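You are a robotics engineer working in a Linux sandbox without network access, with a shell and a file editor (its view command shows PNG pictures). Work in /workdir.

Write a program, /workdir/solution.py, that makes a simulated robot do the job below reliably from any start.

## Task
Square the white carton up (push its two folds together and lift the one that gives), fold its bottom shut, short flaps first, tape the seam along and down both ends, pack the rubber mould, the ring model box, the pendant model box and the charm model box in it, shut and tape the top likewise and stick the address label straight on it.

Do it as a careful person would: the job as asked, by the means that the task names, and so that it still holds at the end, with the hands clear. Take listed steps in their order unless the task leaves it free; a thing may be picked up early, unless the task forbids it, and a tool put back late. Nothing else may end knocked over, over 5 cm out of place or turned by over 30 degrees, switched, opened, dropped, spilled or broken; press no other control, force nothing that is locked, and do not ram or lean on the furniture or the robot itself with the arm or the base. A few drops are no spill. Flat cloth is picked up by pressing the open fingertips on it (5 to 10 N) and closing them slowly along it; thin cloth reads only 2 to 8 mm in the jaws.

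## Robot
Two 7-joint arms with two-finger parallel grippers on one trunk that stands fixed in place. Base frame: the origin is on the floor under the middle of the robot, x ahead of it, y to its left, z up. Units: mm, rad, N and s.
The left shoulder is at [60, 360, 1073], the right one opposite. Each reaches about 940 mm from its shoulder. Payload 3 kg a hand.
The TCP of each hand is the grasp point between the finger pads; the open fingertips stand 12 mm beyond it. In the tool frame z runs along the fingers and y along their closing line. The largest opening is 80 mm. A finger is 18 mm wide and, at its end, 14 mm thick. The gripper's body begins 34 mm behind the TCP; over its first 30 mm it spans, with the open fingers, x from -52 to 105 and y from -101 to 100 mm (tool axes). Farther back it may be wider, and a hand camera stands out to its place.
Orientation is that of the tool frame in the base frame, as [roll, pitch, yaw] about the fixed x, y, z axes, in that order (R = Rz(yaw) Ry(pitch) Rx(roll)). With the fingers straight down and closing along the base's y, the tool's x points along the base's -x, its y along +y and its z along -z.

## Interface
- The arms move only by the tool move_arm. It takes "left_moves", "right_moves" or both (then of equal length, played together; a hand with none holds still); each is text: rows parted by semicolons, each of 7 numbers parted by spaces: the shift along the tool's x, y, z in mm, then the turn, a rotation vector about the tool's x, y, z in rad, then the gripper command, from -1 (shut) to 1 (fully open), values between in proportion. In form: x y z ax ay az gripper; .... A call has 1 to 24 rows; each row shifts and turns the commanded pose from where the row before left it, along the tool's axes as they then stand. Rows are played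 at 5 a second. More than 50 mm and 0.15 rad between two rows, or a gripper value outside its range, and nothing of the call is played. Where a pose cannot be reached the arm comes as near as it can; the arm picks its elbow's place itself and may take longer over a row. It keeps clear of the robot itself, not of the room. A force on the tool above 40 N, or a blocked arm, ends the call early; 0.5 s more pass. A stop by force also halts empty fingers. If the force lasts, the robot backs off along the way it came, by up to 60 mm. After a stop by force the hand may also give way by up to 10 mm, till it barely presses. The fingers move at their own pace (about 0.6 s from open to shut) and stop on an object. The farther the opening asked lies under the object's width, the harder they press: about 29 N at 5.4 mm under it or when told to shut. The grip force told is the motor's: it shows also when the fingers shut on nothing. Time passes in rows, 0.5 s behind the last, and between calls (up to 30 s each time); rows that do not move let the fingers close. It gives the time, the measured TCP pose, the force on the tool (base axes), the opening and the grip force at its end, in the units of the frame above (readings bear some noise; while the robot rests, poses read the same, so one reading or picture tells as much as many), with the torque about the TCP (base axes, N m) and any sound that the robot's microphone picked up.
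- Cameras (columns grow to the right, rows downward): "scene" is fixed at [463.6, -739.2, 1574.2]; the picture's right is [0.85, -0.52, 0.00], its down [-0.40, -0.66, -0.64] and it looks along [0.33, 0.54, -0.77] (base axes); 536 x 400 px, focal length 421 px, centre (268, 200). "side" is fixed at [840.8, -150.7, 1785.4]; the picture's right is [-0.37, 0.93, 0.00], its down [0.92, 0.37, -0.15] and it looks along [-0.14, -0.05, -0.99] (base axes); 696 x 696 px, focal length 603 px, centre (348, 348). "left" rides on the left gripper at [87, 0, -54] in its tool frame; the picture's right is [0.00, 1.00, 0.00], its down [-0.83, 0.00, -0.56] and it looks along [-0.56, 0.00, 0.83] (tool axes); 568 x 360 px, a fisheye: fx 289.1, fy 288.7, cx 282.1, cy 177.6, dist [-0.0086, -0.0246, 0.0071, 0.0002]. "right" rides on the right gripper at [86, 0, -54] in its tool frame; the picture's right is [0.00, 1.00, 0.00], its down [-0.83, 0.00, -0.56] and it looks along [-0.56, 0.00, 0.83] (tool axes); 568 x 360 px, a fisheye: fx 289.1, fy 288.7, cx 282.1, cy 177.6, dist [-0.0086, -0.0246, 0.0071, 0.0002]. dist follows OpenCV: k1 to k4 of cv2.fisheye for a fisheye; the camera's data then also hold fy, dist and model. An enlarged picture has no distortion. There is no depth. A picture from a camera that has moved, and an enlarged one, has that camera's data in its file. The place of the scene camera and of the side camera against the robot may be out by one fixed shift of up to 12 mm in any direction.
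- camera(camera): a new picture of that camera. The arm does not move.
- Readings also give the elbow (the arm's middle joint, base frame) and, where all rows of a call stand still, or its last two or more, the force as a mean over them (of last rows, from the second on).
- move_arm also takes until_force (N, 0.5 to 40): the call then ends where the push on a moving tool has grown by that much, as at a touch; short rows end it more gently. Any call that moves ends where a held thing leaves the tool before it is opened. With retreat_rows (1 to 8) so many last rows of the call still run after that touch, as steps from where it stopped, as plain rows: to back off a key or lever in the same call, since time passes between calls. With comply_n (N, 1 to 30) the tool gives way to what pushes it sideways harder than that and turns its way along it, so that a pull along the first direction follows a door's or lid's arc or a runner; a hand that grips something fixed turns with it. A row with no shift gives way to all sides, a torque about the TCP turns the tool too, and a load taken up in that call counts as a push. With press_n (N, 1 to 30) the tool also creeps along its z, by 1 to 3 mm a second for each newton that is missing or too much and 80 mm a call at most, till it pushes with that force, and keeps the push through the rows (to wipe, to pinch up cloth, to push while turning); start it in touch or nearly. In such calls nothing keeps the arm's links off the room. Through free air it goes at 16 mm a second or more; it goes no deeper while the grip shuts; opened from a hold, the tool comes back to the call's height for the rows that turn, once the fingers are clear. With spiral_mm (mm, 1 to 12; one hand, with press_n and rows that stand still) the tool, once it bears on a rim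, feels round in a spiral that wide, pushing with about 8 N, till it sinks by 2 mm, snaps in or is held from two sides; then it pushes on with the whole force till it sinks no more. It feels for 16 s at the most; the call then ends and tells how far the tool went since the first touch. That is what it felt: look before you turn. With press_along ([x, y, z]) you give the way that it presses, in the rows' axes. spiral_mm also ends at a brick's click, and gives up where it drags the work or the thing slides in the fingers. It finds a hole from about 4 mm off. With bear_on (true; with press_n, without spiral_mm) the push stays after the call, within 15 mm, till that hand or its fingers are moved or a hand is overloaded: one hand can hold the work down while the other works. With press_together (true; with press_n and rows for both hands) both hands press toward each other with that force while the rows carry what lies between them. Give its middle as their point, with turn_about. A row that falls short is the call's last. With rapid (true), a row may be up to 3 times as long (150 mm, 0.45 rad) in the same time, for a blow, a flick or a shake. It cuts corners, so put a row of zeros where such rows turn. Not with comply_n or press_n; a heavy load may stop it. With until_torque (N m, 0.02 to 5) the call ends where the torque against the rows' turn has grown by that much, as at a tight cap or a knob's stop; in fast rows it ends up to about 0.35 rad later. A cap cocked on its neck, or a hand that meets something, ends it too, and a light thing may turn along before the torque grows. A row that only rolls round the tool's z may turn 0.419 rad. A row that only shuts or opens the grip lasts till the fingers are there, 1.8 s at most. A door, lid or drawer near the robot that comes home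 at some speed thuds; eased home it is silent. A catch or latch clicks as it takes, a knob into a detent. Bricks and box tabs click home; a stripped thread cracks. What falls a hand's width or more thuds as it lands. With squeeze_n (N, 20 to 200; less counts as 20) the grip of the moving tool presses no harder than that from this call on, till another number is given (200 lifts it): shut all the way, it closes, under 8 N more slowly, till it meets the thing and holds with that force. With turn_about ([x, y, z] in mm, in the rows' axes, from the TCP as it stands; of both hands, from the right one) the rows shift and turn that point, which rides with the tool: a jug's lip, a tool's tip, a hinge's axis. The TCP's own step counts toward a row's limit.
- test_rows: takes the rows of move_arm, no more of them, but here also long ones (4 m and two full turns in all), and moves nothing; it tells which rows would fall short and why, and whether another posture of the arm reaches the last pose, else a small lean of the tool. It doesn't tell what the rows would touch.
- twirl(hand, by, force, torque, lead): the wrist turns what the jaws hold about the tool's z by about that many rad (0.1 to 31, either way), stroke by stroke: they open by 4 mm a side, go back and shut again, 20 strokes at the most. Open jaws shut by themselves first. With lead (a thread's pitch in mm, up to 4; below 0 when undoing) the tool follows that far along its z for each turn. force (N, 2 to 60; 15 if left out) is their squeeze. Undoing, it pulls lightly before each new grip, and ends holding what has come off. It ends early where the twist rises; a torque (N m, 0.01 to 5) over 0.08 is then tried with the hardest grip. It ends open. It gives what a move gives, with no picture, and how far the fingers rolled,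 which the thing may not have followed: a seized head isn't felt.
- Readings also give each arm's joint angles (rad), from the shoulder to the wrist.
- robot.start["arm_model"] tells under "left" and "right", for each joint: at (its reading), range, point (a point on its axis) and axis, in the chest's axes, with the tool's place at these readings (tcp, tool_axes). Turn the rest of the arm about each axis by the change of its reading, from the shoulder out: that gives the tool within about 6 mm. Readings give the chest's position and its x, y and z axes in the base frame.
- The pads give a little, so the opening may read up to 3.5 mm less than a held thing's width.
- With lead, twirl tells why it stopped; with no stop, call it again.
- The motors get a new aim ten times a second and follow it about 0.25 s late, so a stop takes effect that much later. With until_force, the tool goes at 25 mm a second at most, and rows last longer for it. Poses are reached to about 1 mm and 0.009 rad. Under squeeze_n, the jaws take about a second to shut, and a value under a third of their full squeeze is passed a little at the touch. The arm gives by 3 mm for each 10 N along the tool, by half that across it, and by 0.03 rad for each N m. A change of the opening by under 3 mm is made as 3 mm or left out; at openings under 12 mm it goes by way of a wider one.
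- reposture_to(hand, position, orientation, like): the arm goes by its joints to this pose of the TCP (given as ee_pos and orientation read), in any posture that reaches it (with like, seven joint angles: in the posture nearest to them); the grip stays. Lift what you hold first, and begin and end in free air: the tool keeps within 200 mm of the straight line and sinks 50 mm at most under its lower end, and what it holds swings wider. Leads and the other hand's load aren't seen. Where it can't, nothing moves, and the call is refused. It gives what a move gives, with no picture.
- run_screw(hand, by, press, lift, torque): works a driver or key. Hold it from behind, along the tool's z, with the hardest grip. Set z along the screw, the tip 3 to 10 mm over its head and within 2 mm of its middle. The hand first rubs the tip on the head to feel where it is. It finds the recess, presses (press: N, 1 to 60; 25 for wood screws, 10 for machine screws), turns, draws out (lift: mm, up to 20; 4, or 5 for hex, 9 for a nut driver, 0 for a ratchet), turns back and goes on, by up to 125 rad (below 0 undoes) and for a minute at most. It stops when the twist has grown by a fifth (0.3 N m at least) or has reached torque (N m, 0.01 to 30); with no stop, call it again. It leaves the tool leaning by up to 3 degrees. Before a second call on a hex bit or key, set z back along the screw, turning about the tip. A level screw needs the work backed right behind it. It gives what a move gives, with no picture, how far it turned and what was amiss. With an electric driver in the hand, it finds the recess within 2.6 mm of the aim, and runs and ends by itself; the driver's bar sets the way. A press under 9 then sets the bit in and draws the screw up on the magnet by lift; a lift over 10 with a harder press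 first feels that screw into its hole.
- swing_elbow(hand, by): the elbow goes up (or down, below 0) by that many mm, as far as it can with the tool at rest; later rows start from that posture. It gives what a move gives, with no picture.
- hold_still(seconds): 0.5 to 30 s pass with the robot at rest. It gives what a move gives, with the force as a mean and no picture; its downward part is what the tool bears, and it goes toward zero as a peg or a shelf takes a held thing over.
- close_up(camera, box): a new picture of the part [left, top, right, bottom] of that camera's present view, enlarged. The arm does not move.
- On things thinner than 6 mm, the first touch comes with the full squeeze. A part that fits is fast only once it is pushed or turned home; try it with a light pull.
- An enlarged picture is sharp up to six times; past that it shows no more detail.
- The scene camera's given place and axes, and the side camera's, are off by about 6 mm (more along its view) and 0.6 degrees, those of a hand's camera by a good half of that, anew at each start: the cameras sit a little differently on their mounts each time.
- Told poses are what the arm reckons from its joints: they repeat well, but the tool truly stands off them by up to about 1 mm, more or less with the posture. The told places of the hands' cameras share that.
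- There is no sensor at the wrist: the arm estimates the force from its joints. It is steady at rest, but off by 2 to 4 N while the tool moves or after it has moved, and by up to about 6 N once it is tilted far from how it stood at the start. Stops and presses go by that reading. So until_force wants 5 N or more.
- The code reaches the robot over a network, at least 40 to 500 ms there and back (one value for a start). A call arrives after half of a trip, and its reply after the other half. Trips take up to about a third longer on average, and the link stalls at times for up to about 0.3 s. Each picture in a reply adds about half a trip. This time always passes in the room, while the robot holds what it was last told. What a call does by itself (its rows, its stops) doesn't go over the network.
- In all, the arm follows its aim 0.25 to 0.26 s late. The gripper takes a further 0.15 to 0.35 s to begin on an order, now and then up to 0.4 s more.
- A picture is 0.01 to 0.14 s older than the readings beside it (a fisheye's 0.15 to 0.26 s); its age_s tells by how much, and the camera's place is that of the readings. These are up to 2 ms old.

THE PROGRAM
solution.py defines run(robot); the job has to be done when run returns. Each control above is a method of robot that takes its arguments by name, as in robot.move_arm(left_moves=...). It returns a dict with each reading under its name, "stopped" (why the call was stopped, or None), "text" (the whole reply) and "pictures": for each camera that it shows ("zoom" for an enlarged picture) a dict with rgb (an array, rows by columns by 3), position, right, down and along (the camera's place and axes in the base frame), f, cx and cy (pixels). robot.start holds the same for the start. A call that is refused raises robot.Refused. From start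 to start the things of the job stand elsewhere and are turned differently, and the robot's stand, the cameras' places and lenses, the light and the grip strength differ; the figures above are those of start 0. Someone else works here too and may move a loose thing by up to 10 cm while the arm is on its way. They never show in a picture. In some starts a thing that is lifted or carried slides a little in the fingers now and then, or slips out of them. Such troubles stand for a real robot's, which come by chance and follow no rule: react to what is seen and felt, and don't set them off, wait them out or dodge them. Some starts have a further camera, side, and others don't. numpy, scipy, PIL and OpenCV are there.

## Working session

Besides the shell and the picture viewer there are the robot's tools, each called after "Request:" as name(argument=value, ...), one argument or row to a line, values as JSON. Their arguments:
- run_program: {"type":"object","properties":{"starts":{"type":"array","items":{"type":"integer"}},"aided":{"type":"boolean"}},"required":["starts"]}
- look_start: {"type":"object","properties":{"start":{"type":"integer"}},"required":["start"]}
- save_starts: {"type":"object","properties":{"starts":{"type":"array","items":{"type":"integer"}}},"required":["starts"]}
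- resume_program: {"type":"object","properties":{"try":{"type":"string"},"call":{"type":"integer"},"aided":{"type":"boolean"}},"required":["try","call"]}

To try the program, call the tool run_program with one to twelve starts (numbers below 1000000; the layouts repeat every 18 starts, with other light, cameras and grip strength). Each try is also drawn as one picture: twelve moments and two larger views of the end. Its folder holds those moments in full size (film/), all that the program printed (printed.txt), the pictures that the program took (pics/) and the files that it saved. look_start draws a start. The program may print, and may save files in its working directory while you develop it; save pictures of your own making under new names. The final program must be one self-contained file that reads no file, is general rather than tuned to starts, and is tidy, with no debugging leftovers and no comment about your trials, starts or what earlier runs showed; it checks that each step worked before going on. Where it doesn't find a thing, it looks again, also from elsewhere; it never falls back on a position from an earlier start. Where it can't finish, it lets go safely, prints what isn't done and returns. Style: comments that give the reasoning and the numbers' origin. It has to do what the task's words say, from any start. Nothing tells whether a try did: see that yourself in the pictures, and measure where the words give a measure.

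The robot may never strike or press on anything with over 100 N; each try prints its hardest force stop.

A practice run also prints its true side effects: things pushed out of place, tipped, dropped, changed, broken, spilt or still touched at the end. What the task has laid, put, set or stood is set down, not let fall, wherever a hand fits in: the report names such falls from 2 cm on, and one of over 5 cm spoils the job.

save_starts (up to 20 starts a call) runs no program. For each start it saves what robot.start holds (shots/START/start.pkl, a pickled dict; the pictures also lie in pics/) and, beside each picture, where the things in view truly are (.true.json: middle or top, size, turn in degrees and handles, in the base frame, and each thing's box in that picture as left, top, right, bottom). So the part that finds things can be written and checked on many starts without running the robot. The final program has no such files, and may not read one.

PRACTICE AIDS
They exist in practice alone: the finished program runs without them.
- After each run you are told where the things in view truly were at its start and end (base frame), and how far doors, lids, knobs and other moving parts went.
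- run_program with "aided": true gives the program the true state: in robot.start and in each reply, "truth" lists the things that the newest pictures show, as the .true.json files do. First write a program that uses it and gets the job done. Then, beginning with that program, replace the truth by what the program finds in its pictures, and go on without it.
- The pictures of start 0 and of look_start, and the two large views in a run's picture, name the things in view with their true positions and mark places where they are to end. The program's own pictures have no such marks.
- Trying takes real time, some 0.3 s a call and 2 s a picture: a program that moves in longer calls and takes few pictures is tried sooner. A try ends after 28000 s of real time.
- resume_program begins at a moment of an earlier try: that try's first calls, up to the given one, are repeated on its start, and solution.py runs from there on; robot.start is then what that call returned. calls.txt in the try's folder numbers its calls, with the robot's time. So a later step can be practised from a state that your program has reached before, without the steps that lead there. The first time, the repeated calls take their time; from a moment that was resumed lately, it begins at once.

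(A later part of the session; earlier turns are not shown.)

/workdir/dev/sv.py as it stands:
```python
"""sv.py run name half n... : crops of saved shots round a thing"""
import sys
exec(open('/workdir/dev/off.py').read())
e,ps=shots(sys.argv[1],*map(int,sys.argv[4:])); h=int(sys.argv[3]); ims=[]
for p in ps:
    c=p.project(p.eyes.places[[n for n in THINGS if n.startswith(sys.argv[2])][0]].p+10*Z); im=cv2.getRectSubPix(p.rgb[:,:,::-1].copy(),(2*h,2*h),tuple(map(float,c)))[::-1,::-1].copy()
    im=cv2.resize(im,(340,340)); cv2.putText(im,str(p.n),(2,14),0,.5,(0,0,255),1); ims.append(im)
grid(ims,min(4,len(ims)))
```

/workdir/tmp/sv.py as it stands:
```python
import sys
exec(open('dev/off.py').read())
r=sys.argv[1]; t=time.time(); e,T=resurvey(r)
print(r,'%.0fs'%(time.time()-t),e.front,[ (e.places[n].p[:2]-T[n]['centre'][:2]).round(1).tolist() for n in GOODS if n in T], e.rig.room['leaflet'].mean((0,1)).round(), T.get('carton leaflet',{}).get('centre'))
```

```bash
cd /workdir; cat src/c_sight.py src/e_eyes.py | head -c 29500
```

```text
# ---------------------------------------------------------------- sight

CELL = 1.25     # mm a cell of the plan, about a pixel of a hand camera at working distance
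PLAN = np.dstack(np.mgrid[200:1200:CELL, -950:650:CELL])    # all that the hands can reach

# Colours as log(red / green) and log(blue / green), less the same of the bench top,
# which takes out each camera's exposure and colour cast.
HUES = {"bench": (0, 0), "grey": (-0.26, 0.32), "green": (-0.75, -0.11), "red": (0.6, 0.23),
        "blue": (-0.57, 0.76), "amber": (0.04, -0.5)}


def plan(z, stride=1):
    return np.insert(PLAN[::stride, ::stride], 2, z, axis=2)


def sample(image, pixels):
    return cv2.remap(image, pixels.astype(np.float32), None, cv2.INTER_LINEAR)


class Picture:
    """A hand camera's picture without distortion; seen marks what the robot doesn't hide."""

    def __init__(self, data, hand):
        self.hand = hand
        self.told = Pose(data["position"], np.column_stack([data[k] for k in ("right", "down", "along")]))
        self.pose, self.f = self.told, data["f"]
        self.rgb, self.centre = data["rgb"], vec(data["cx"], data["cy"])
        self.seen = np.ones(self.rgb.shape[:2], np.float32)
        if data.get("model") == "fisheye":
            self.centre = vec(420, 280)
            lens = np.array([[self.f, 0, data["cx"]], [0, data["fy"], data["cy"]], Z])
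            plain = np.array([[self.f, 0, 420], [0, self.f, 280], Z])
            pixels = np.dstack(cv2.fisheye.initUndistortRectifyMap(
                lens, vec(*data["dist"]), np.eye(3), plain, (840, 560), cv2.CV_32FC1))
            self.rgb, self.seen = sample(self.rgb, pixels), sample(self.seen, pixels)

    def project(self, points):
        local = self.pose.inverse() @ points
        return self.centre + self.f * local[..., :2] / np.maximum(local[..., 2:], 5)

    def outline(self, shape):
        image = np.zeros(self.seen.shape, np.float32)
        for corners in self.project(shape):
            cv2.fillConvexPoly(image, cv2.convexHull(np.int32(corners * 16)), 1, shift=4)
        return image

    def hide(self, shape):
        self.seen = self.seen * (1 - self.outline(shape))

    def without(self, shape):
        """A copy that leaves out what lies in line with a shape."""
        rest = copy(self)
        rest.hide(shape)
        return rest

    def sort_colours(self, bench):
        """Shares each pixel out among the colours; grey is white where it outshines the bench."""
        light = np.log((cv2.GaussianBlur(np.float32(self.rgb), (0, 0), 0.6) + 2) / np.float32(bench + 2))
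        hue = light[..., ::2] - light[..., 1:2]
        self.shade = cv2.GaussianBlur(np.dstack([light[..., 1], 1.5 * hue]), (0, 0), 0.7)
        shares = softmax([-30 * ((hue - np.float32(h)) ** 2).sum(-1) for h in HUES.values()], axis=0)
        colours = dict(zip(HUES, shares))
        # A blurred border passes through other hues on its way to the bench's.
        for name in ("green", "red", "blue", "amber"):
            colours[name] = np.minimum(cv2.dilate(colours[name], np.ones((5, 5))), 1 - shares[0])
        colours["white"] = colours["grey"] * expit(15 * light[..., 1])
        colours["dark"] = colours.pop("grey") - colours["white"]
        self.colours = {name: np.uint8(255 * share + 0.5) for name, share in colours.items()}

    def share(self, *colours):
        return sum(np.float32(self.colours[name]) for name in colours) / 255

    def edges(self, shape, colour, reach):
        """How much the picture shows of an edge at each mm across the visible edges of a shape.

        With a colour, only the outline counts, and only where that colour ends. Gives which
        points of the rim were used, their normals (in mm a pixel) and the strengths.
        """
        points, ways, owners = rim(shape)
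        pixels = self.project(points)[:, None]
        normal = unit(self.project(points + ways)[:, None] - pixels)[..., ::-1] * (1, -1)
        used = sample(cv2.erode(self.seen, np.ones((9, 9))), pixels)[:, 0] > 0.99
        if colour:
            inside = self.outline(shape)
            sense = sample(inside, pixels - 2.5 * normal) - sample(inside, pixels + 2.5 * normal)
            used &= np.abs(sense[:, 0]) > 0.9
            normal = normal * np.sign(sense)[..., None]
        used &= ~screened(points, owners, self.pose.p, shape)
        pixels, normal = pixels[used], normal[used]
        scale = norm(points[used] - self.pose.p)[:, None, None] / self.f
        line = pixels + np.arange(-reach, reach + 1)[:, None] * normal / scale
        strength = np.zeros(line.shape[:2])
        if used.any():
            image = self.share(colour) if colour else self.shade
            drop = sample(image, line - 1.3 * normal) - sample(image, line + 1.3 * normal)
            strength = np.maximum(drop, 0) if colour else 1 - np.exp(-(norm(drop) / 0.12) ** 2)
            strength *= sample(cv2.erode(self.seen, np.ones((7, 7))), line)
        return used, (normal * scale)[:, 0], strength


def rim(shape):
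    """Points every 5 mm along a shape's edges, the directions of the edges there, and their boxes."""
    start, end = shape[:, EDGES].reshape(-1, 2, 3).transpose(1, 0, 2)
    count = norm(end - start).round() // 5
    edge, step = np.nonzero(np.arange(count.max()) < count[:, None])
    way = (end - start)[edge]
    return start[edge] + way * ((step + 0.5) / count[edge])[:, None], unit(way), edge // len(EDGES)


def screened(points, owners, eye, shape):
    """Which points of a shape's rim lie behind one of its boxes, or where another joins on."""
    hidden = np.zeros(len(points), bool)
    for k, corners in enumerate(shape):
        sides = corners[[4, 2, 1]] - corners[0]
        start, way = np.array([points - corners[0], unit(eye - points)]) @ np.linalg.inv(sides)
        grown = np.where(owners == k, -0.05, 0.3)[:, None] / norm(sides)
        cuts = np.sort(np.array([-grown - start, 1 + grown - start]) / (way + 1e-9), axis=0)
        hidden |= cuts[1].min(1) > np.maximum(cuts[0].max(1), 0)
    return hidden


def climb(changes, slopes, offsets, strength, blurs):
    """Moves several sets of changes uphill in edge strength; gives the one that ends highest.

    A change shifts each point across its edge by offsets + change @ slopes. The points are
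    drawn to the edges near them, as far as the blur reaches; those with none near don't count.
    """
    steps = np.arange(strength.shape[1])
    for blur in blurs:
        soft = gaussian_filter1d(np.dstack([strength, strength * steps]), blur, axis=1, mode="constant")
        floor = 0.2 / (1 + blur)
        for _ in range(6):
            across = offsets + changes @ slopes
            mass, moment = sample(soft, np.dstack([across, np.indices(across.shape)[1]])).transpose(2, 0, 1)
            square = (slopes * (mass / (mass + floor))[:, None]) @ slopes.T + blur ** 2 * np.eye(len(slopes))
            pull = ((moment - mass * offsets) / (mass + floor)) @ slopes.T
            changes = np.linalg.solve(square, pull[..., None])[..., 0]
    return changes[np.argmax(np.log(mass + floor).sum(1) - norm(changes) ** 2 / 2)]


def fit(model, guess, spread, pictures, colour=None):
    """Varies the numbers of model(numbers), a shape, till its edges lie on those in the pictures.

    spread tells how far each number may be off; the first is a length. Gives the numbers and
    the share of the edges that fit.
    """
    rng, change = np.random.default_rng(0), np.zeros(len(guess))
    for width, tries in ((1, 60), (0.6, 30), (0.2, 6), (0, 1)):
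        numbers, reach = guess + change * spread, int(4 * width * spread[0]) + 6
        shape = model(numbers)
        points, ways, _ = rim(shape)
        varied = np.array([rim(model(numbers + 0.01 * step))[0] for step in np.diag(spread)])
        used, normals, strength = zip(*[picture.edges(shape, colour, reach) for picture in pictures])
        slopes = np.hstack([((picture.project(varied[:, u]) - picture.project(points[u])) * n).sum(-1) / 0.01
                            for picture, u, n in zip(pictures, used, normals)])
        strength = np.vstack(strength)
        if len(strength) < 8:
            return guess, 0
        few = slice(None, None, len(strength) * tries // 20000 + 1)
        change = climb(change + width * rng.normal(size=(tries, len(guess))), slopes[:, few],
                       (reach - change @ slopes)[few], strength[few], np.geomspace(1 + width * spread[0] / 2, 1, 4))
    # A shape that is off lengthwise still fits along its sides, so its ends count separately.
    sides = np.abs(np.vstack([ways[u] for u in used]) @ unit(shape[0, 4] - shape[0, 0])) > 0.7
    fits = strength[:, reach - 2:reach + 3].max(1) > 0.35
    return guess + change * spread, min(fits[part].sum() / (part.sum() + 3) for part in (sides, ~sides))


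def best_fit(fits, least):
    """The first of some fits that is plainly right, else the best if it reaches that share."""
    best = None
    plain = least + 0.2
    for found, share in fits:
        if share > least:
            best, least = found, share
        if share > plain:
            break
    return best


def locate(shape, guess, pictures, colour, reach=8, rise=0):
    """Fits the pose of a shape that stands upright, its height within rise."""
    swing = min(np.degrees(reach / norm(shape[..., :2]).max()), 20)
    numbers, share = fit(lambda v: spot(*v) @ shape, vec(*guess.p, guess.yaw),
                         vec(reach, reach, rise, swing), pictures, colour)
    return spot(*numbers), share


def shown(pictures, points, *colours):
    """For a table of points, the share of the pictures seeing them that show such colours."""
    both = 0
    for picture in pictures:
        both += sample(np.dstack([picture.share(*colours) * picture.seen, picture.seen]), picture.project(points))
    return both[..., 0] / (both[..., 1] + 0.05)


def search(shape, pictures, colour, z, taken):
    """The poses at which a shape's top best covers a colour, with bench or floor round it.

    White amid the colour counts too, as the boxes bear labels. A thing's sides show in some
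    pictures only, which squaring the shares plays down. Nothing is sought within the shape taken.
    """
    half, cells = np.ptp(shape, (0, 1))[:2] / 2, plan(z + shape[..., 2].max(), 2)
    amid = cv2.morphologyEx(shown(pictures, cells, colour), cv2.MORPH_CLOSE, np.ones((17, 17)))
    inner = amid * shown(pictures, cells, *{colour, "white"}) * (distances(cells, taken) > 0)
    outer = shown(pictures, cells, "bench", "dark")
    count = int((norm(half) + 20) / CELL / 2)
    grid = 2 * CELL * np.dstack(np.mgrid[-count:count + 1, -count:count + 1])
    scores = []
    for yaw in range(0, 180, 6):
        beyond = (np.abs(grid @ turn(Z, yaw)[:2, :2]) - half).max(-1)
        top, ring = beyond < 0, np.abs(beyond - 10) < 5
        scores.append(cv2.filter2D(inner, -1, top / top.sum()) * cv2.filter2D(outer, -1, ring / ring.sum()))
    best, yaws = np.max(scores, axis=0), 6 * np.argmax(scores, axis=0)
    for _ in range(4):
        cell = np.unravel_index(best.argmax(), best.shape)
        yield spot(*cells[cell][:2], z, yaws[cell])
        best[norm(cells - cells[cell]) < 20] = 0


def details_in(picture, z):
    """The lines of sight to a picture's 1500 plainest details, and what these look like.

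    They are found in a plan at a rough bench height z, where they look alike from all sides;
    strip by strip, to spare memory.
    """
    sift, found = cv2.SIFT_create(contrastThreshold=0.015), []
    for first in range(0, PLAN.shape[1] - 80, 240):
        cells = np.insert(PLAN[:, first:first + 320], 2, z, axis=2)
        pixels = picture.project(cells)
        seen = cv2.erode(np.uint8(sample(picture.seen, pixels) > 0.99), np.ones((15, 15)))
        seen[:, :40] = seen[:, 280:] = 0
        keys, looks = sift.detectAndCompute(sample(picture.rgb, pixels), seen)
        found += [(key.response, cells[0, 0] + CELL * vec(*key.pt[::-1], 0), looks[i]) for i, key in enumerate(keys)]
    _, places, looks = zip(*sorted(found, key=lambda each: each[0])[-1500:])
    return unit(picture.pose.inverse() @ np.array(places)), np.array(looks)


def shared_details(pictures, z):
    """Pairs of pictures that show the same detail, and their lines of sight to it."""
    rays, looks = zip(*[details_in(picture, z) for picture in pictures])
    views, local = [], []
    for i, j in zip(*np.triu_indices(len(pictures), 1)):
        for best, second in cv2.BFMatcher().knnMatch(looks[i], looks[j], 2):
            if best.distance < 0.75 * second.distance:
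                views.append((i, j))
                local.append((rays[i][best.queryIdx], rays[j][best.trainIdx]))
    return np.array(views), np.array(local)


def calibrate(pictures, views, local, rise=None):
    """How the hand cameras sit on their mounts, and the places of the details they share.

    Lines of sight to a detail must meet. That says little about the height of it all;
    rise tells by how much a touch has found it higher.
    """
    def mounts(x):
        # In units of the stated mounting errors, 3 mm and 0.35 degrees.
        return {hand: Pose(3 * v[:3], Rotation.from_rotvec(0.006 * v[3:]).as_matrix())
                for hand, v in zip(HANDS, x.reshape(2, 6))}

    def meet(x):
        cameras = [picture.told @ mounts(x)[picture.hand] for picture in pictures]
        a, b = np.array([camera.p for camera in cameras])[views.T]
        u, v = np.einsum("nkij,nkj->kni", np.array([camera.R for camera in cameras])[views], local)
        normal = np.cross(u, v)
        far = (np.cross(b - a, v) * normal).sum(1) / norm(normal) ** 2
        return ((b - a) * unit(normal)).sum(1), a + far[:, None] * u

    x = np.zeros(12)
    for gate in (15, 4, 1.5):
        close = np.abs(meet(x)[0]) < gate
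        views, local = views[close], local[close]
        x = least_squares(lambda x: np.append(meet(x)[0], 0.5 * x), x, loss="soft_l1", f_scale=gate / 3).x
    if rise is not None:
        level = meet(x)[1][:, 2] + rise
        x = least_squares(lambda x: np.r_[meet(x)[0], 0.5 * x, 30 * np.median(meet(x)[1][:, 2] - level)], x).x
    return mounts(x), meet(x)[1]


# ---------------------------------------------------------------- finding things

class Thing:
    """What to look for: the colour and shape of a telling part, and the room the whole takes up."""

    def __init__(self, colour, shape, bulk=None, detail=None):
        self.colour, self.shape, self.bulk = colour, shape, shape if bulk is None else bulk
        self.detail, self.size = detail, np.ptp(shape, (0, 1))

    def fallen(self):
        """One of the goods as it would be on its other faces."""
        return [Thing(self.colour, brick(*np.sort(np.delete(self.size, up))[::-1], self.size[up])) for up in (0, 1)]

    def locate(self, guess, pictures, rise):
        if self.detail is None:
            return locate(self.shape, guess, pictures, self.colour, rise=rise)
        return locate(np.vstack([self.shape, self.detail]), guess, pictures, None, rise=rise)


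GOODS = {"rubber mould": Thing("green", brick(66, 48, 21)),
         "ring model box": Thing("red", brick(52, 52, 36)),
         "pendant model box": Thing("blue", brick(70, 48, 30)),
         "charm model box": Thing("amber", brick(60, 45, 30))}
# The flat carton lies on its left part only. The gun is known by its handle (x toward its
# roll), the feeder by the label on it (x away from the label's free end).
THINGS = {"carton": Thing("white", boxes((-178, 30, -122, 122, 6, 7), (-80, 178, -123, 123, 11, 12),
                                          (-180, 180, -47, 47, 6, 8))),
          "gun": Thing("red", boxes((-64, 64, -10.5, 10.5, 14, 44)),
                       boxes((-66, 70, -12, 12, 0, 46), (66, 178, -30, 82, 0, 59), (150, 242, -48, 25, 0, 59)),
                       spot(121, 26.5, 55) @ disc(35.7)),
          "feeder": Thing("white", boxes((-57, 57, -38, 38, 74.5, 75)),
                          boxes((-33, 86, -61, 61, 0, 76), (-57, -33, -38, 38, 70, 76))),
          **GOODS}
LEAFLET = Pose(0 * Z, turn(Y, 30)) @ boxes((0, 3, -210, 210, 0, 300))      # an A3 sheet, leaning back
CAMERA = vec(86.5, 0, -54)      # in the tool frame; it looks 34 degrees past the fingers' direction
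# Camera x, y, heading and angle from the vertical. They cover the arms' common reach, and their
# headings differ widely so that they also show how the cameras are mounted.
SURVEY = {"left": ((430, 250, 0, 25), (460, -60, 60, 30), (480, 0, -15, 18), (600, 420, -80, 45)),
          "right": ((500, -240, 10, 22), (600, -200, -75, 35), (430, -520, 0, 25), (600, -580, 80, 45))}


def viewpoint(place, yaw, angle):
    R = lean(turn(Z, yaw) @ X, angle - 34)
    return Pose(place - R @ CAMERA, R)


def carton_shape(lower, upper, skew=90):
    """The opened carton: how far in the flaps of each end are, and the angle between its walls.

    The flaps are listed as far, left, near, right. Shut ones join, as tape hides their seam.
    """
    parts = []
    sides = 2 * [(LENGTH / 2, WIDTH / 2, SHORT_CREASE), (WIDTH / 2, LENGTH / 2, LONG_CREASE)]
    for k, (out, half, height) in enumerate(sides):
        side = spot(0, 0, 0, 90 * k)
        parts.append(side @ boxes((out, out + BOARD, -half, half, -height, height)))
        for end, angle in ((-1, lower[k]), (1, upper[k])):
            crease = side @ Pose(vec(out + BOARD / 2, 0, height), turn(Y, -angle))
            parts.append(crease @ brick(BOARD, 2 * half - 4, FLAP + (angle == 90)) * (1, 1, end))
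    return np.vstack(parts) @ np.array([X, vec(cos(skew), sin(skew), 0), Z])


class Eyes:
    """The hand cameras and what they have found; keeps the rig's picture of the room up to date."""

    def __init__(self, rig):
        self.rig = rig
        self.mounts, self.bench_colour, self.places, self.heights = {}, {}, {}, {}
        self.things, self.rounds = dict(THINGS), dict.fromkeys(HANDS, 0)
        self.lifted = set()                             # the goods that may have fallen over
        self.top = self.front = self.right = self.left = None
        self.lower = self.upper = self.skew = None      # of the carton, once it is opened

    def shoot(self, hand):
        rig = self.rig
        picture = Picture(rig.robot.camera(camera=hand)["pictures"][hand], hand)
        jaw = rig.opening(hand) / 2
        finger = boxes((-11, 11, jaw - 2, jaw + 19, -34, 13), (-14, 16, jaw - 3, jaw + 35, -34, -12),
                       (-30, 33, 0, 100, -45, -31))
        picture.hide(rig.pose(hand) @ np.vstack([finger, finger * (1, -1, 1)]))
        if rig.load[hand] is not None:
            picture.hide(rig.pose(hand) @ (1.15 * rig.load[hand][None, :, :3]))
        picture.hide(np.array([ball[:3] + 0.9 * ball[3] * (2 * CORNERS - 1) @ picture.pose.R.T
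                               for ball in rig.other_arm(hand)[0]
                               if (picture.pose.inverse() @ ball[:3])[2] > ball[3]]).reshape(-1, 8, 3))
        if self.mounts:
            picture.pose = picture.told @ self.mounts[hand]
            picture.sort_colours(self.bench_colour[hand])
        return picture

    def look(self, hand, target, yaw, distance=360, angle=35):
        """A picture of a point, from as near that heading as the arm comes with ease."""
        views = []
        for aside in (0, -20, 20, -45, 45, -75, 75):
            for slant in (angle, angle - 15, angle + 10):
                ray = turn(Z, yaw + aside) @ vec(sin(slant), 0, -cos(slant))
                # The fingers hide the far side of the picture, so the camera aims beyond the point.
                views.append([viewpoint(target - distance * ray, yaw + aside, slant + 8)])
        self.rig.travel(hand, *views)
        return self.shoot(hand)

    def look_round(self, hand):
        """Pictures of that hand's half of the bench, from other places each time."""
        dx, dy, turned = ((0, 0, 0), (-30, 40, 10), (-30, -40, -10))[self.rounds[hand] % 3]
        self.rounds[hand] += 1
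        self.rig.park(OTHER[hand])
        pictures = []
        for x, y, yaw, angle in SURVEY[hand]:
            self.rig.travel(hand, [viewpoint(vec(x + dx, y + dy, 1180), yaw + turned, angle)])
            pictures.append(self.shoot(hand))
        return pictures

    def survey(self):
        """Calibrates the cameras and finds the bench and all on it."""
        rig = self.rig
        lowest = min(rig.pose(hand).p[2] for hand in HANDS)
        rig.room["bench"] = boxes((200, 2000, -1500, 1500, 0, min(lowest, 980) - 40))
        pictures = self.look_round("left") + self.look_round("right")
        details = shared_details(pictures, lowest - 270)
        self.mounts, points = calibrate(pictures, *details)
        for hand in HANDS:
            pixels = np.vstack([p.rgb[p.seen > 0.99] for p in pictures if p.hand == hand]).astype(float)
            self.bench_colour[hand] = np.median(pixels[pixels[:, 0] > 1.4 * pixels[:, 2]], axis=0)
        for picture in pictures:
            picture.pose = picture.told @ self.mounts[picture.hand]
            picture.sort_colours(self.bench_colour[picture.hand])
        # The lowest details are those on the flat carton; each thing found then tells the height better.
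        self.top = np.percentile(points[:, 2], 5) - 6
        self.furnish(pictures, points, rise=8)
        seen = self.top - 1

        probes = [Pose(p, lean(X, 0)) for p in self.free_spots(vec(500, -400, 0), 50)]
        room = clearance(carried(*stacked(probes), OPEN_HAND), rig.obstacles("bench"))
        rig.travel("right", *[[probes[i] + 50 * Z, probes[i]] for i in np.flatnonzero(room > 20)[:30]])
        self.top = rig.touch("right", -75 * Z).p[2] - TIP - 0.5
        rig.shift("right", 120 * Z)
        self.mounts, points = calibrate(pictures, *details, rise=self.top - seen)
        for picture in pictures:
            picture.pose = picture.told @ self.mounts[picture.hand]
        self.furnish(pictures, points)

    def furnish(self, pictures, points, rise=0):
        cells = plan(self.top, 2)
        bench = shown(pictures, cells, "bench") > 0.5
        self.front = cells[np.argmax(bench.sum(1) > 0.3 * bench.sum(1).max()), 0, 0]
        self.right, self.left = cells[0, bench.sum(0) > 0.4 * bench.sum(0).max(), 1][[0, -1]]
        # The benches on either side are not mapped; the arms keep above and off them.
        self.rig.room["bench"] = boxes((self.front, 2000, -1500, 1500, 0, self.top))
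        self.rig.room["neighbours"] = boxes(*[
            (self.front + back, 2000, edge + side * aside, side * 1500, 0, self.top + height)
            for edge, side in ((self.left, 1), (self.right, -1))
            for back, aside, height in ((0, 30, 45), (300, 100, 280))])
        for name in THINGS:
            if not self.recognise(name, pictures, rise):
                raise Trouble("the %s was not found" % name)
            if rise:
                self.top = np.median(list(self.heights.values()))
        self.find_leaflet(pictures, points)

    def find_leaflet(self, pictures, points):
        """Its print gives many details in one leaning plane; its outline then gives its ends."""
        points = points[(points[:, 1] < self.left) & (points[:, 1] > self.right) & (points[:, 0] > self.front)]
        points = points[distances(points, self.rig.obstacles("leaflet")) > 15]
        votes = []
        for yaw in range(-45, 46):
            local = spot(0, 0, self.top, yaw).inverse() @ points
            foot = local[:, 0] - local[:, 2] * sin(30) / cos(30)
            for x in foot[::len(foot) // 40 + 1]:
                along = local[np.abs(foot - x) < 4, 1]
                votes.append((len(along), x, np.percentile(along, [5, 95]).mean(), yaw))
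        if votes:
            _, x, y, yaw = max(votes)
            guess = spot(0, 0, self.top, yaw) @ spot(x, y, 0)
            self.rig.room["leaflet"] = locate(LEAFLET, guess, pictures, "white", 40)[0] @ LEAFLET

    def recognise(self, name, pictures, rise=2):
        """Finds a thing in these pictures, where it was or else anywhere; gives its pose or None."""
        if name == "carton" and self.skew:
            return self.measure_carton(pictures)
        known, rig = self.things[name], self.rig

        def guesses():
            if name in self.places:
                yield known, spot(*self.places[name].p[:2], self.top, self.places[name].yaw)
            others = np.reshape(rig.obstacles(name, "bench", "neighbours"), (-1, 8, 3))
            rest = [picture.without(others) for picture in pictures]
            for thing in [known] + (known.fallen() if name in self.lifted else []):
                for guess in search(thing.shape, rest, thing.colour, self.top, rig.obstacles(name)):
                    yield thing, self.facing(name, guess, pictures)
                    if name in GOODS:
                        yield thing, guess @ spot(0, 0, 0, 70)

        def fits():
            for thing, guess in guesses():
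                pose, share = thing.locate(guess, pictures, rise)
                yield (thing, pose), share

        found = best_fit(fits(), 0.6)
        if found:
            self.things[name], place = found
            self.heights[name] = place.p[2]
            # The cameras' places are least sure along their view, so that is the way to the bench.
            view = np.mean([unit(place.p - picture.pose.p) for picture in pictures], axis=0)
            return self.place(name, place + view * (self.top - place.p[2]) / view[2])

    def place(self, name, pose):
        opened = name == "carton" and self.skew
        bulk = carton_shape(self.lower, self.upper, self.skew) if opened else self.things[name].bulk
        self.places[name], self.rig.room[name] = pose, pose @ bulk
        return pose

    def measure_carton(self, pictures):
        """Fits the opened carton's pose, skew and upper flaps, from where it was or near there."""
        was = self.places["carton"]

        def pose(numbers):
            return Pose(was.p + vec(*numbers[:2], 0), turn(Z, numbers[2]) @ was.R)

        def model(numbers):
            return pose(numbers) @ carton_shape(self.lower, numbers[4:], numbers[3])

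        def fits():
            spread = vec(14, 14, 4, 6, *np.where(self.upper == 90, 0, 14))
            shifts = np.mgrid[-90:91:45, -90:91:45, -24:25:24].reshape(3, -1).T
            for shift in shifts[np.argsort(norm(shifts / spread[:3]))[:35]]:
                numbers, share = fit(model, vec(*shift, self.skew, *self.upper), spread, pictures)
                # One edge may pass for another, so a fit far from where it was has to be the better.
                yield numbers, share - 0.12 * (norm(numbers[:2]) > 25)

        numbers = best_fit(fits(), 0.65)
        if numbers is not None:
            self.skew, self.upper = numbers[3], numbers[4:]
            return self.place("carton", pose(numbers))

    def flap(self, k, pictures):
        """The angle of an upper flap. A fit only tries angles near the expected one; this tries all."""
        def support(angle):
            upper = np.where(np.arange(4) == k, angle, self.upper)
            shape = self.places["carton"] @ carton_shape(self.lower, upper, self.skew)
            return sum((picture.edges(shape, None, 2)[2].max(1) - 0.6).sum() for picture in pictures)

        # A flap in view adds about 50 at its true angle.
        best = max(range(-8, 91, 4), key=support)
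        if support(best) > support(self.upper[k]) + 25:
            self.expect(k, best)
        return self.upper[k]

    def expect(self, flaps, angles):
        """Takes it that some upper flaps now stand at such angles."""
        self.upper = self.upper.copy()
        self.upper[flaps] = angles
        self.place("carton", self.places["carton"])

    def taped(self, end, picture):
        """Whether tape runs along half the seam and some 45 mm down that end (1: far, -1: near).

        Tape has over three times as much red to its blue as the card beside it; gloss lessens that.
        """
        lid = np.linspace(vec(5 * end, 0, LID), vec(100 * end, 0, LID), 12)
        wall = np.linspace(vec(OUTER[0] * end, 0, LID - 10), vec(OUTER[0] * end, 0, LID - 48), 12)
        points = np.vstack([lid, wall]) + vec(0, -45, 45)[:, None, None] * Y
        warmth = sample(picture.shade, picture.project(self.places["carton"] @ points)) @ vec(0, 1, -1) / 1.5
        return (warmth[0] - warmth[1:].mean(0) > 0.35).reshape(2, -1).mean(1).min() > 0.8

    def sees_packed(self, name):
        """Looks down into the open carton for one of the goods; a quarter of its top will do."""
        carton = self.places["carton"]
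        picture = self.look("right", carton.p, carton.yaw, 380, 5)
        inside = np.insert(np.dstack(np.mgrid[-100:101:2, -72:73:2]), 2, 0, axis=2)
        return 4 * shown([picture], carton @ inside, GOODS[name].colour).sum() > 650

    @staticmethod
    def facing(name, guess, pictures):
        """Settles which way round an oblong lies."""
        def evidence(pose):
            if name == "gun":
                return shown(pictures, pose @ boxes((100, 145, 5, 45, 50, 58)), "red", "amber").mean()
            if name == "feeder":
                return shown(pictures, pose @ boxes((65, 78, -45, 45, 74, 75)), "dark").mean()
            return pose.R[:, 0] @ vec(0.3, -1, 0)

        return max(guess, guess @ spot(0, 0, 0, 180), key=evidence)

    def find(self, name, hand, pictures):
        """Like recognise, but looks again, and then from all round, if the thing isn't see
```

```bash
cd /workdir; cat src/c_sight.py src/e_eyes.py | tail -c +29400; cat dev/off.py; cat dev/sum.sh; cat dev/ed.py
```

```text
ictures):
        """Like recognise, but looks again, and then from all round, if the thing isn't seen."""
        place = self.recognise(name, pictures) if pictures else None
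        for yaw, angle in ((0, 25), (-90 * SIDE[hand], 15)):
            if not place and name in self.places:
                place = self.recognise(name, [self.look(hand, self.places[name].p, yaw, 420, angle)])
        for each in (hand, OTHER[hand]):
            place = place or self.recognise(name, self.look_round(each))
        if not place:
            raise Trouble("the %s was not found" % name)
        return place

    def free_spots(self, near, margin, swept=()):
        """Points on the bench with so much room round them, the nearest first."""
        points = plan(self.top, 16).reshape(-1, 3)
        points = points[(points[:, 0] > self.front + margin) & (points[:, 1] > self.right + margin)
                        & (points[:, 1] < self.left - margin)]
        room = distances(points, self.rig.obstacles("bench"))
        for ball in swept:
            if ball[2] - ball[3] < self.top + 50:
                room = np.minimum(room, norm(points[:, :2] - ball[:2]) - ball[3])
        return sorted(points[room > margin], key=lambda p: norm((p - near)[:2]))


import glob,pickle,time
exec(''.join(open(f).read() for f in sorted(glob.glob('/workdir/src/*.py'))))
np.set_printoptions(suppress=True,linewidth=200,precision=2)
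START=pickle.load(open('/workdir/shots/13/start.pkl','rb'))
ARMS={h:Arm(START,h) for h in HANDS}
TABLE=boxes((365,1200,-1500,1500,0,740))[0]
def rate(h,paths,tries=48,blocks=None):
    return ARMS[h].postures(subdivide(paths,50,.2),blocks or [TABLE],tries)
SURV=(0,2,3,5,6,7,9,10,12,14)
def truth(s):
    import json
    T={t['name']:t for f in glob.glob(f'/workdir/shots/{s%18}/pics/*.true.json') for t in json.load(open(f))['things']}
    if s%18==7: T['white carton']=dict(centre=[744,-300,742],yaw=-127)
    return T
PAL={'bench':(40,70,110),'white':(255,255,255),'dark':(60,60,60),'green':(0,200,0),'red':(0,0,255),'blue':(255,60,0),'amber':(0,200,255)}
def classes(p): return np.uint8(sum(p.colours[k][...,None]*np.array(v) for k,v in PAL.items())*p.seen[...,None])

class Fake:
    class Refused(Exception): pass
    def __init__(s): s.start=START
def replay(f):
    """runs Eyes.survey on saved pictures"""
    D=pickle.load(open(f,'rb')); robot=Fake(); rig=Rig(robot); eyes=Eyes(rig); T={}
    def look_round(h):
        out=[]
        for d in D:
            if d['hand']==h:
                rig.reading=d['reading']; robot.camera=lambda camera:{'pictures':{h:d}}; out.append(eyes.shoot(h)); T.update({t['name']:t for t in d['truth'] or []})
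        return out
    eyes.look_round=look_round; rig.park=rig.shift=lambda *a,**k:0; rig.travel=lambda h,*p:p[0]; rig.touch=lambda *a:Pose(vec(0,0,752.5))
    eyes.survey(); return eyes,T
def drawroom(room,extra=(),name=''):
    im=np.full((330,480,3),255,np.uint8); px=lambda P:np.int32(np.stack([(520-P[...,1])/2.9,(1200-P[...,0])/2.9],-1))
    for n,sh in room.items():
        for c in sh: cv2.fillConvexPoly(im,cv2.convexHull(px(c)),{'bench':(170,200,230),'neighbours':(220,220,220),'carton':(255,255,255),'leaflet':(150,150,150),'feeder':(0,0,0)}.get(n) or PAL[THINGS[n].colour])
    for sh,col in extra:
        for c in sh: cv2.polylines(im,[cv2.convexHull(px(c))],True,col)
    cv2.putText(im,str(name),(3,20),0,.7,(0,0,255),2); return im
def grid(ims,n):
    ims=list(ims)+[0*ims[0]]*(-len(ims)%n); cv2.imwrite('/workdir/tmp/m.png',np.vstack([np.hstack(ims[i:i+n]) for i in range(0,len(ims),n)]))
def overlay(p,shapes,im=None):
    im=p.rgb[:,:,::-1].copy() if im is None else im; im=np.uint8(im*(0.5+0.5*p.seen[...,None]))
    for sh in shapes: cv2.drawContours(im,cv2.findContours(np.uint8(p.outline(sh)),cv2.RETR_EXTERNAL,1)[0],-1,(255,0,255))
    return im[::-1,::-1]
def world(s):
    d=pickle.load(open(f'/workdir/tmp/rooms/{s}.pkl','rb')); rig=Rig(Fake()); e=Eyes(rig); rig.room=d['room']; e.places={n:Pose(*v) for n,v in d['places'].items()}; e.front,e.right,e.left=d['edges']; e.top=740
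    return rig,e,Planner(rig,e)
def unplain(o):
    if isinstance(o,tuple) and len(o)==3 and isinstance(o[0],str) and o[0]=='@G': return Thing(*o[1])
    if isinstance(o,tuple) and len(o)==3 and isinstance(o[0],str) and o[0]=='@P': return Pose(o[1],o[2])
    if isinstance(o,tuple) and len(o)==3 and isinstance(o[0],str): return [OPEN,SHUT,ERECTING,FLIPPING,FILLING,ADDRESSING,*SEALING][o[1]] if o[0]=='@C' else tuple(unplain(o[1]))
    if isinstance(o,dict): return {k:unplain(v) for k,v in o.items()}
    if isinstance(o,list): return [unplain(v) for v in o]
    return o
def shots(run,*ns):
    """rebuilds eyes and pictures from saved shots (call numbers; all if none)"""
    d=sorted(glob.glob(f'/workdir/runs/{run}*'),key=len)[0]; out=[]
    for f in [f'{d}/shot_{n:04d}.pkl' for n in ns] or sorted(glob.glob(d+'/shot_*')):
        s=pickle.load(open(f,'rb')); robot=Fake(); rig=Rig(robot); e=Eyes(rig); vars(e).update(unplain(s['eyes'])); rig.room=s['room']; rig.reading=s['reading']; rig.load=s['load']
        robot.camera=lambda camera:{'pictures':{camera:s}}; p=e.shoot(s['hand']); p.truth={t['name']:t for t in s['truth']}; p.n=int(f[-8:-4]); p.eyes=e; out.append(p)
    return e,out
def half(im,k=.6): return cv2.resize(im,None,fx=k,fy=k,interpolation=cv2.INTER_AREA)
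def marks(p,shape,colour=None,im=None,k=1,crop=True):
    im=np.uint8(255*(p.rgb[:,:,::-1]/255.)**.7*(0.5+0.5*p.seen[...,None])); u,n,st=p.edges(shape,colour,2); q=p.project(rim(shape)[0][u])
    im=cv2.resize(im,None,fx=2,fy=2)
    for a,ok in zip(q,st.max(1)>.35): cv2.circle(im,tuple(np.int32(2*a+1)),1,(0,255,0) if ok else (0,0,255),-1)
    if len(q):
        c=(q.min(0)+q.max(0)); r=np.ptp(q,axis=0).max()+40; im=cv2.getRectSubPix(im,(int(2*r),int(2*r)),tuple(map(float,c)))
    return cv2.resize(im[::-1,::-1],(int(400*k),)*2,interpolation=cv2.INTER_AREA)
def truestate(T,near):
    """true centre, yaw, skew, flap angles by name"""
    W={n.split()[2]:t for n,t in T.items() if n.endswith(' wall')}
    if 'white carton' in T: W['front']=T['white carton']
    c=[(vec(*W[a]['centre'])+W[b]['centre'])/2 for a,b in (('left','right'),('front','back')) if a in W and b in W]
    return (np.mean(c,0).round(1) if c else None),T.get('white carton',{}).get('yaw'),[t['now'] for n,t in W.items() if n in('left','right')][:1],{''.join(w[0] for w in n.replace('back','K').split()[2:4]):round(t['now']) for n,t in T.items() if n.endswith('flap') and abs(t['now'])>.9}
_fit=fit; SH=[]
def fit(*a):
    r=_fit(*a); SH.append(int(100*r[1])); return r
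def resurvey(run,first=0):
    d=sorted(glob.glob(f'/workdir/runs/{run}*'),key=len)[0]; D=[pickle.load(open(f,'rb')) for f in sorted(glob.glob(d+'/shot_*'))[first:first+8]]
    f='/tmp/sv_%s.pkl'%run; pickle.dump(D,open(f,'wb')); return replay(f)
#!/bin/bash
# usage: sum.sh run -> steps reached, troubles and surprises of each start
cd /workdir; for d in runs/$1*; do echo "# $d $(grep '^==' $d/log.txt | tail -1)"; awk '/^==/{s=$2} /^Trouble|^OOPS|STOP|DONE|GAVE|ENOUGH|Traceback|thud|   ! /{print s": "$0} /see .* None/{print s": "$0} /moved/{for(i=1;i<NF;i++) if($i=="moved" && ($(i+1)>18||$(i+2)>6)) print s": "$0}' $d/log.txt | cut -c1-${CUT:-150} | head -${HEAD:-14}; done; date
def sub(f,a,b):
    import glob
    f=glob.glob('/workdir/src/'+f+'*')[0] if len(f)==1 else f
    s=open(f).read(); assert s.count(a)==1,(f,a,s.count(a)); open(f,'w').write(s.replace(a,b))
def redef(f,name,text):
    """replaces a def (top level or method) by text"""
    import glob,re
    f=glob.glob('/workdir/src/'+f+'*')[0]; L=open(f).read().split('\n')
    i=[k for k,l in enumerate(L) if re.match(r'(    )?def '+name+r'\(',l)]; assert len(i)==1,(name,i); i=i[0]; ind=len(L[i])-len(L[i].lstrip())
    j=i+1
    while j<len(L) and (not L[j].strip() or len(L[j])-len(L[j].lstrip())>ind): j+=1
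    while not L[j-1].strip(): j-=1
    L[i:j]=text.strip('\n').split('\n') if text else []
    open(f,'w').write('\n'.join(L))
```

```bash
cd /workdir; echo "--16"; sed -n '/^== 11/,$p' runs/094_start16/log.txt | tail -32 | cut -c1-220; echo "--9"; sed -n '/^== 10/,$p' runs/094_start9/log.txt | cut -c1-260 | head -60
```

```text
--16
  see gun #798 [ 631.9 -577.6  739.9] 9.1 moved 3.5 0.2 q93/1 
  see carton #802 [ 656.1 -104.9  789.6] -16.9 moved 1.9 0.5 q96/1 sk91.8 [90. 90. 90. 90.] TRUE [ 656. -104.  790.] y164.0 sk[88.9] Kb90 Kt90 ft90 lt90 rb90 rt90 
  see carton #805 [ 653.7 -104.8  789.6] -15.9 moved 2.4 1.0 q98/1 sk91.8 [90. 90. 90. 90.] TRUE [ 656. -104.  790.] y164.0 sk[88.9] Kb90 Kt90 fb90 ft90 lt90 rb90 rt90 
  see gun #808 [ 630.8 -578.9  739.9] 8.7 moved 1.6 0.4 q95/1 
  see feeder #811 [744.5 156.4 739.9] 174.4 moved 0.1 0.0 q92/1 
  site [ 638. -120.  790.] -36  [0.25 0.25 0.05 0.  ] 3s
  see carton #818 [ 655.4 -103.9  789.6] -16.4 moved 1.9 0.5 q84/35 sk91.5 [90. 90. 90. 90.] TRUE [ 656. -104.  790.] y164.0 sk[88.9] Kb90 Kt90 fb90 ft90 lt90 rb90 rt90 
  see carton #826 [ 638.6 -119.6  789.6] -35.5 moved 1.2 0.5 q90/1 sk92.3 [90. 90. 90. 90.] TRUE [ 638.5 -118.5  790. ] y145.0 sk[88.9] Kb90 Kt90 fb90 ft90 lt90 rt90 
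  see carton #832 [ 637.7 -119.4  789.6] -35.6 moved 0.9 0.2 q95/1 sk91.3 [90. 90. 90. 90.] TRUE [ 638.5 -118.5  790. ] y145.0 sk[88.9] Kt90 fb90 ft90 lb90 lt90 rt90 
== 12 stick the label on #832 t=1484
Trouble: the left arm cannot reach its work
OOPS #836 Trouble address/take_label/hover/travel
fail t=1490 l p[ 420.   379.8 1179.9] F[-1.8  0.7 -0.5] o59.8 | r p[ 420.8 -619.8 1180.2] F[ 0.9  1.5 -0.9] o80.1
  T v01_fail carton [595, -182, 790] y145.0 t90
  see carton #842 [ 637.  -119.2  789.6] -35.3 moved 0.7 0.3 q90/1 sk91.1 [90. 90. 90. 90.] TRUE [ 638.5 -118.5  790. ] y145.0 sk[88.9] Kb90 Kt90 fb90 ft90 lt90 rt90 
  see gun #846 [ 630.2 -578.8  739.9] 8.6 moved 0.6 0.0 q95/1 
  see feeder #850 [744.8 156.2 739.9] 174.4 moved 0.4 0.0 q91/1 
  site [ 637. -119.  790.] -35 same [0.25 0.25 0.   0.  ] 5s
   hop right True d0.33 err 0.02 6.3s [-0.51 -0.37 -0.1   2.18 -0.04  1.33 -0.59] [-0.42 -0.04 -0.    2.13 -0.02  1.07 -0.41] 
Trouble: the left arm cannot reach its work
OOPS #852 Trouble address/take_label/hover/travel
fail t=1514 l p[ 653.   154.4 1064.9] F[-0.6  0.5  0.3] o59.8 | r p[ 419.9 -619.3 1180. ] F[-0.7  1.4 -0.8] o80.1
  T v02_fail carton [595, -182, 790] y145.0 t90 Kbf=90 Ktf=90 ftf=90 ltf=90 lw=88.9 rtf=90
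  see carton #858 [ 637.  -118.6  789.6] -35.4 moved 0.6 0.1 q88/1 sk90.9 [90. 90. 90. 90.] TRUE [ 638.5 -118.5  790. ] y145.0 sk[88.9] Kt90 fb90 ft90 lt90 rt90 
  see gun #862 [ 630.9 -579.1  739.9] 8.7 moved 0.7 0.1 q95/1 
  see feeder #865 [744.3 156.3 739.9] 174.4 moved 0.5 0.1 q91/1 
  site [ 637. -119.  790.] -35 same [0.25 0.25 0.   0.  ] 4s
Trouble: the left arm cannot reach its work
OOPS #867 Trouble address/take_label/hover/travel
fail t=1534 l p[ 653.   156.5 1065.5] F[-0.2  0.7 -2.1] o59.8 | r p[ 420.7 -618.9 1180.2] F[-0.8  2.1  0.9] o80.1
  T v03_fail carton [595, -182, 790] y145.0 t90 Kbf=90 Ktf=90 ftf=90 ltf=90 lw=88.9 rtf=90
ENOUGH
--9
== 10 fold the top shut #693 t=1309
  see carton #696 [ 460.4 -145.7  789.5] -11.7 moved 3.6 0.1 q96/1 sk90.7 [-0. -3.  0.  4.] TRUE [ 460.5 -143.5  790. ] y168.0 sk[88.6] Kb90 Kt-1 ft3 rb90 
  see gun #700 [ 563.  -702.7  739.8] 5.8 moved 0.1 0.0 q95/1 
  see feeder #704 [ 682.  -118.6  739.8] -27.1 moved 0.4 0.1 q93/1 
  site [540.  40. 790.] 4  [ 0.25  0.25  0.06 40.  ] 24s
  see carton #714 [ 461.8 -144.1  789.5] -11.4 moved 2.1 0.3 q97/1 sk91.1 [-1. -1. -0.  3.] TRUE [ 460.5 -143.5  790. ] y168.0 sk[88.6] Kt-1 fb90 ft3 rb90 
  see carton #723 [539.3  42.7 789.5] 3.9 moved 2.7 0.1 q95/1 sk91.2 [ 1. -2. -2.  3.] TRUE [538.5  42.8 790. ] y-176.0 sk[88.6] Kt-1 fb90 ft3 lb90 
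  see carton #734 [537.8  42.6 789.5] 3.7 moved 1.5 0.1 q98/1 sk91.3 [-1.  0. -0.  3.] TRUE [538.5  42.8 790. ] y-176.0 sk[88.6] Kt-1 fb90 ft3 lb90 
   STOP stopped in row 14 (right hand): the force on the tool passed its limit at 48 N (the readings are from after the stop); the commanded pose is now the m
Trouble: stopped in row 14 (right hand): the force on the tool passed its limit at 48 N (the readings are from after the stop); the commanded pose is now the measured one
OOPS #737 Trouble fold/crease/go/move
fail t=1402 l p[ 527.2  224.8 1021.7] F[-1.1  0.4 -1.2] o69.9 | r p[603.   17.7 923.5] F[-0.3 -0.5  5.3] o0.1
  T v01_fail carton [502, -32, 790] y-178.0 t90 Kbf=90 Ktf=-1 fbf=90 ftf=3 lbf=90 ltf=1 lw=88.5
  see carton #746 [499.5  45.4 789.5] 2.5 moved 38.5 1.2 q96/35 sk91.4 [ 3. -1. -1.  3.] TRUE [497.   44.5 790. ] y-178.0 sk[88.5] Kb90 Kt-1 ft3 lb90 lt1 
   hop right True d0.63 err 0.06 6.8s [-1.07  0.83  1.64  1.7  -0.83  1.65  0.62] [-0.61  0.63  1.68  1.9  -0.62  1.38  1.25] 
  see gun #750 [ 562.7 -702.8  739.8] 5.4 moved 0.3 0.4 q95/1 
  see feeder #756 [ 681.5 -118.7  739.8] -27.1 moved 0.4 0.1 q92/1 
  site [499.  45. 790.] 2 same [  0.25   0.25   0.   140.  ] 22s
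   hop left True d0.77 err 0.01 24.3s [ 0.11  0.49  0.66  1.58 -0.13  1.3   0.2 ] [ 0.17  0.72  0.84  1.26 -0.51  1.4   0.98] 
  see carton #767 [497.4  44.3 789.5] 2.4 moved 2.3 0.1 q98/1 sk91.6 [ 1. -0. -1.  3.] TRUE [497.   44.5 790. ] y-178.0 sk[88.5] Kt-1 fb90 ft3 lb90 lt1 
   STOP stopped in row 12 (right hand): the force on the tool passed its limit at 50 N (the readings are from after the stop); the commanded pose is now the m
Trouble: stopped in row 12 (right hand): the force on the tool passed its limit at 50 N (the readings are from after the stop); the commanded pose is now the measured one
OOPS #770 Trouble fold/crease/go/move
fail t=1480 l p[ 492.   227.  1021.7] F[ 0.3 -1.2 -1.1] o69.9 | r p[432.3  14.9 923.4] F[ 0.2 -1.1  2.5] o0.0
  T v02_fail carton [540, -25, 790] y-177.0 t90 Kbf=90 Ktf=-1 fbf=90 ftf=3 ltf=1 rbf=90 rtf=1 rw=88.5
  see carton #778 [535.3  51.2 789.5] 2.4 moved 38.5 0.0 q96/35 sk91.8 [ 2. -2.  0.  4.] TRUE [534.  52. 790.] y-177.0 sk[88.5] Kb90 Kt-1 ft3 lt1 rb90 
  see gun #783 [ 562.8 -702.6  739.8] 5.8 moved 0.3 0.4 q95/1 
  see feeder #789 [ 682.1 -118.4  739.8] -27.3 moved 0.7 0.1 q92/1 
  site [535.  51. 790.] 2 same [ 0.25  0.25  0.   80.  ] 24s
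   hop left True d0.56 err 0.04 23.8s [-0.27  0.82  1.09  1.55 -0.41  1.17  0.43] [ 0.17  0.71  0.84  1.27 -0.51  1.39  0.98] 
  see carton #800 [533.4  51.9 789.5] 3.0 moved 2.0 0.6 q97/1 sk91.1 [ 1. -0.  0.  3.] TRUE [534.  52. 790.] y-177.0 sk[88.5] Kt-1 fb90 ft3 lb90 lt1 
   STOP stopped in row 13 (right hand): the force on the tool passed its limit at 52 N (the readings are from after the stop); the commanded pose is now the m
Trouble: stopped in row 13 (right hand): the force on the tool passed its limit at 52 N (the readings are from after the stop); the commanded pose is now the measured one
OOPS #803 Trouble fold/crease/go/move
fail t=1555 l p[ 527.9  233.3 1021.2] F[ 2.1 -0.4 -0.3] o69.9 | r p[473.2  25.3 923.3] F[-1.  -0.3  3.6] o0.1
  T v03_fail carton [581, -16, 790] y-176.0 t90 Kbf=90 Ktf=-1 fbf=90 ftf=3 ltf=1 rbf=90 rtf=1 rw=88.5
ENOUGH
```

```bash
cd /workdir; echo "--13"; sed -n '/^== 11/,$p' runs/094_start13/log.txt | cut -c1-220 | head -70; python3 dev/sv.py 094_start13 carton 130 766 783
```

```text
--13
== 11 tape the top #700 t=1270
  see gun #708 [ 595.7 -522.4  740.1] -8.9 moved 0.4 0.2 q93/1 
picked t=1290 r p[ 638.7 -529.2  895. ] F[-0.6  0.  -3.4] o22.0
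  INHAND gun [-0.  0.  0.]
  INHAND gun [-1.  1.  0.]
  see carton #720 [519.2 -87.9 789.8] 1.1 moved 0.5 0.3 q91/1 sk90.9 [88. 41. 85. 45.] TRUE [518. -87. 790.] y-179.0 sk[88.9] Kt43 ft45 lt87 rt87 
hold t=1309 l p[457.  -90.9 853.6] F[ 2.9  2.1 17.8] o68.4
draw aim [133.  -0. -60.] dev [-0.8  1.4  0.2] sw 10 F [-1.9 -1.4 -4. ] o22.0 L [ 3.  2. 18.]
   heard rip, snap, rip
start aim [83. -0. 13.] dev [ 8.6  0.4 -3. ] sw 21 F [ 5.9 -1.  -4.5] o25.2 L [ 1.  2. 17.]
   heard rip
draw aim [88. -0.  9.] dev [-5.8  2.5  6.4] sw 22 F [-0.2 -1.2  5.5] o22.0 L [ 2.  1. 17.]
  press aim [89. -0. 11.] dev [-6.1  2.3  4.5] sw 22 F [-1.9 -1.1  1.5] o22.0 L [ 1.  1. 17.]
   heard rip, rip
draw aim [40.  0. 11.] dev [-3.7  2.1  4.7] sw 16 F [-0.7 -0.9  4.4] o22.0 L [ 2.  1. 17.]
   heard rip
slid t=1325 l p[592.8 -90.2 853.3] F[-7.6  0.5 18.7] o68.8 | r p[ 777.5  -79.6 1023.4] F[-2.2 -1.8  1.6] o22.0
   heard rip, rip, rip, rip
   heard rip, rip
draw aim [-100.    0.   11.] dev [5.6 1.6 4.7] sw -17 F [ 0.5 -1.  16.2] o22.0 L [1. 2. 1.]
  INHAND gun [ 3. -0.  1.]
  see carton #734 [657.2 -87.7 789.8] 1.4 moved 3.1 0.3 q93/1 sk92.6 [90. 90. 90. 90.] TRUE [654. -87. 790.] y-179.0 sk[88.9] Kb90 Kt90 ft90 lt90 rt90 
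draw aim [-123.    3.   -9.] dev [0.8 3.1 9.2] sw -72 F [-10.6  -0.1   7.3] o22.4 L [ 1.  3. 16.]
bear aim [-119.    3.   -9.] dev [-1.9  3.   8.2] sw -72 F [-17.4  -1.6   9.2] o22.4 L [ 8.  2. 13.]
draw aim [-113.    3.  -57.] dev [ 0.3  3.2 11. ] sw -73 F [-15.6  -0.1   7.9] o28.2 L [ 8.  4. 12.]
draw aim [-118.    3.  -57.] dev [ 5.1 -1.4  8.6] sw -48 F [-11.2  -1.4  11.8] o30.2 L [ 7.  4. 12.]
draw aim [-118.    3.  -57.] dev [ 8.  -3.4 12.3] sw -45 F [-15.8  -2.3  20.7] o29.6 L [ 7.  5. 12.]
   heard snap
draw aim [-118.    3.  -57.] dev [-0.6  2.8 -2.1] sw -38 F [-1.7 -2.  -4.7] o22.0 L [ 5.  6. 11.]
draw aim [-142.    3.   72.] dev [-0.7  1.9 -1.8] sw -20 F [-3.  -1.8 -5.3] o22.0 L [ 4.  5. 11.]
  see gun #761 [ 593.1 -521.   740.1] -8.2 moved 3.0 0.7 q93/1 
  see carton #766 [683.  -68.3 789.8] 15.4 moved 32.3 14.1 q92/35 sk91.2 [90. 90. 90. 90.] TRUE [682.  -68.5 790. ] y-165.0 sk[88.9] Kb90 Kt90 ft90 lt90 rb90 rt90 
Trouble: the carton is not as expected
OOPS #766 Trouble <lambda>/tape/check_tape/confirm/check
fail t=1390 l p[ 483.   -11.3 1020.2] F[1.7 1.5 0.5] o69.6 | r p[ 596.2 -523.   865.8] F[-1.7  0.2  1.4] o80.0
  T v01_fail carton [704, -142, 790] y-165.0 t90 Kbf=90 Ktf=90 fbf=90 ftf=90 ltf=90 rtf=90 rw=88.9
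  see carton #773 [681.  -67.  789.8] 16.2 moved 2.4 0.8 q94/1 sk90.8 [90. 90. 90. 90.] TRUE [682.  -68.5 790. ] y-165.0 sk[88.9] Kb90 Kt90 fb90 ft90 lt90 rt90 
  see gun #777 [ 593.4 -520.6  740.1] -8.4 moved 0.6 0.2 q94/1 
  see feeder #780 [719.1 114.  740.1] 29.2 moved 0.3 0.1 q93/1 
  see carton #783 [682.9 -66.4 789.8] 15.1 moved 2.0 1.1 q96/1 sk91.1 [90. 90. 90. 90.] TRUE [682.  -68.5 790. ] y-165.0 sk[88.9] Kb90 Kt90 fb90 ft90 lt90 rt90 
Trouble: the tape does not run along the seam and down both ends
OOPS #783 Trouble <lambda>/tape/check_tape
fail t=1415 l p[ 558.2  -48.3 1061.6] F[1.3 1.5 1.6] o69.6 | r p[ 588.8 -521.3 1078.6] F[-0.3  0.1  0.9] o80.0
  T v02_fail carton [704, -142, 790] y-165.0 t90 Kbf=90 Ktf=90 fbf=90 ftf=90 ltf=90 rtf=90 rw=88.9
Trouble: the right arm cannot reach its work
OOPS #785 Trouble review/find/look/travel
fail t=1415 l p[ 558.2  -48.3 1061.6] F[1.3 1.5 1.6] o69.6 | r p[ 588.8 -521.3 1078.6] F[-0.3  0.1  0.9] o80.0
  T v03_fail carton [704, -142, 790] y-165.0 t90 Kbf=90 Ktf=90 fbf=90 ftf=90 ltf=90 rtf=90 rw=88.9
ENOUGH
```

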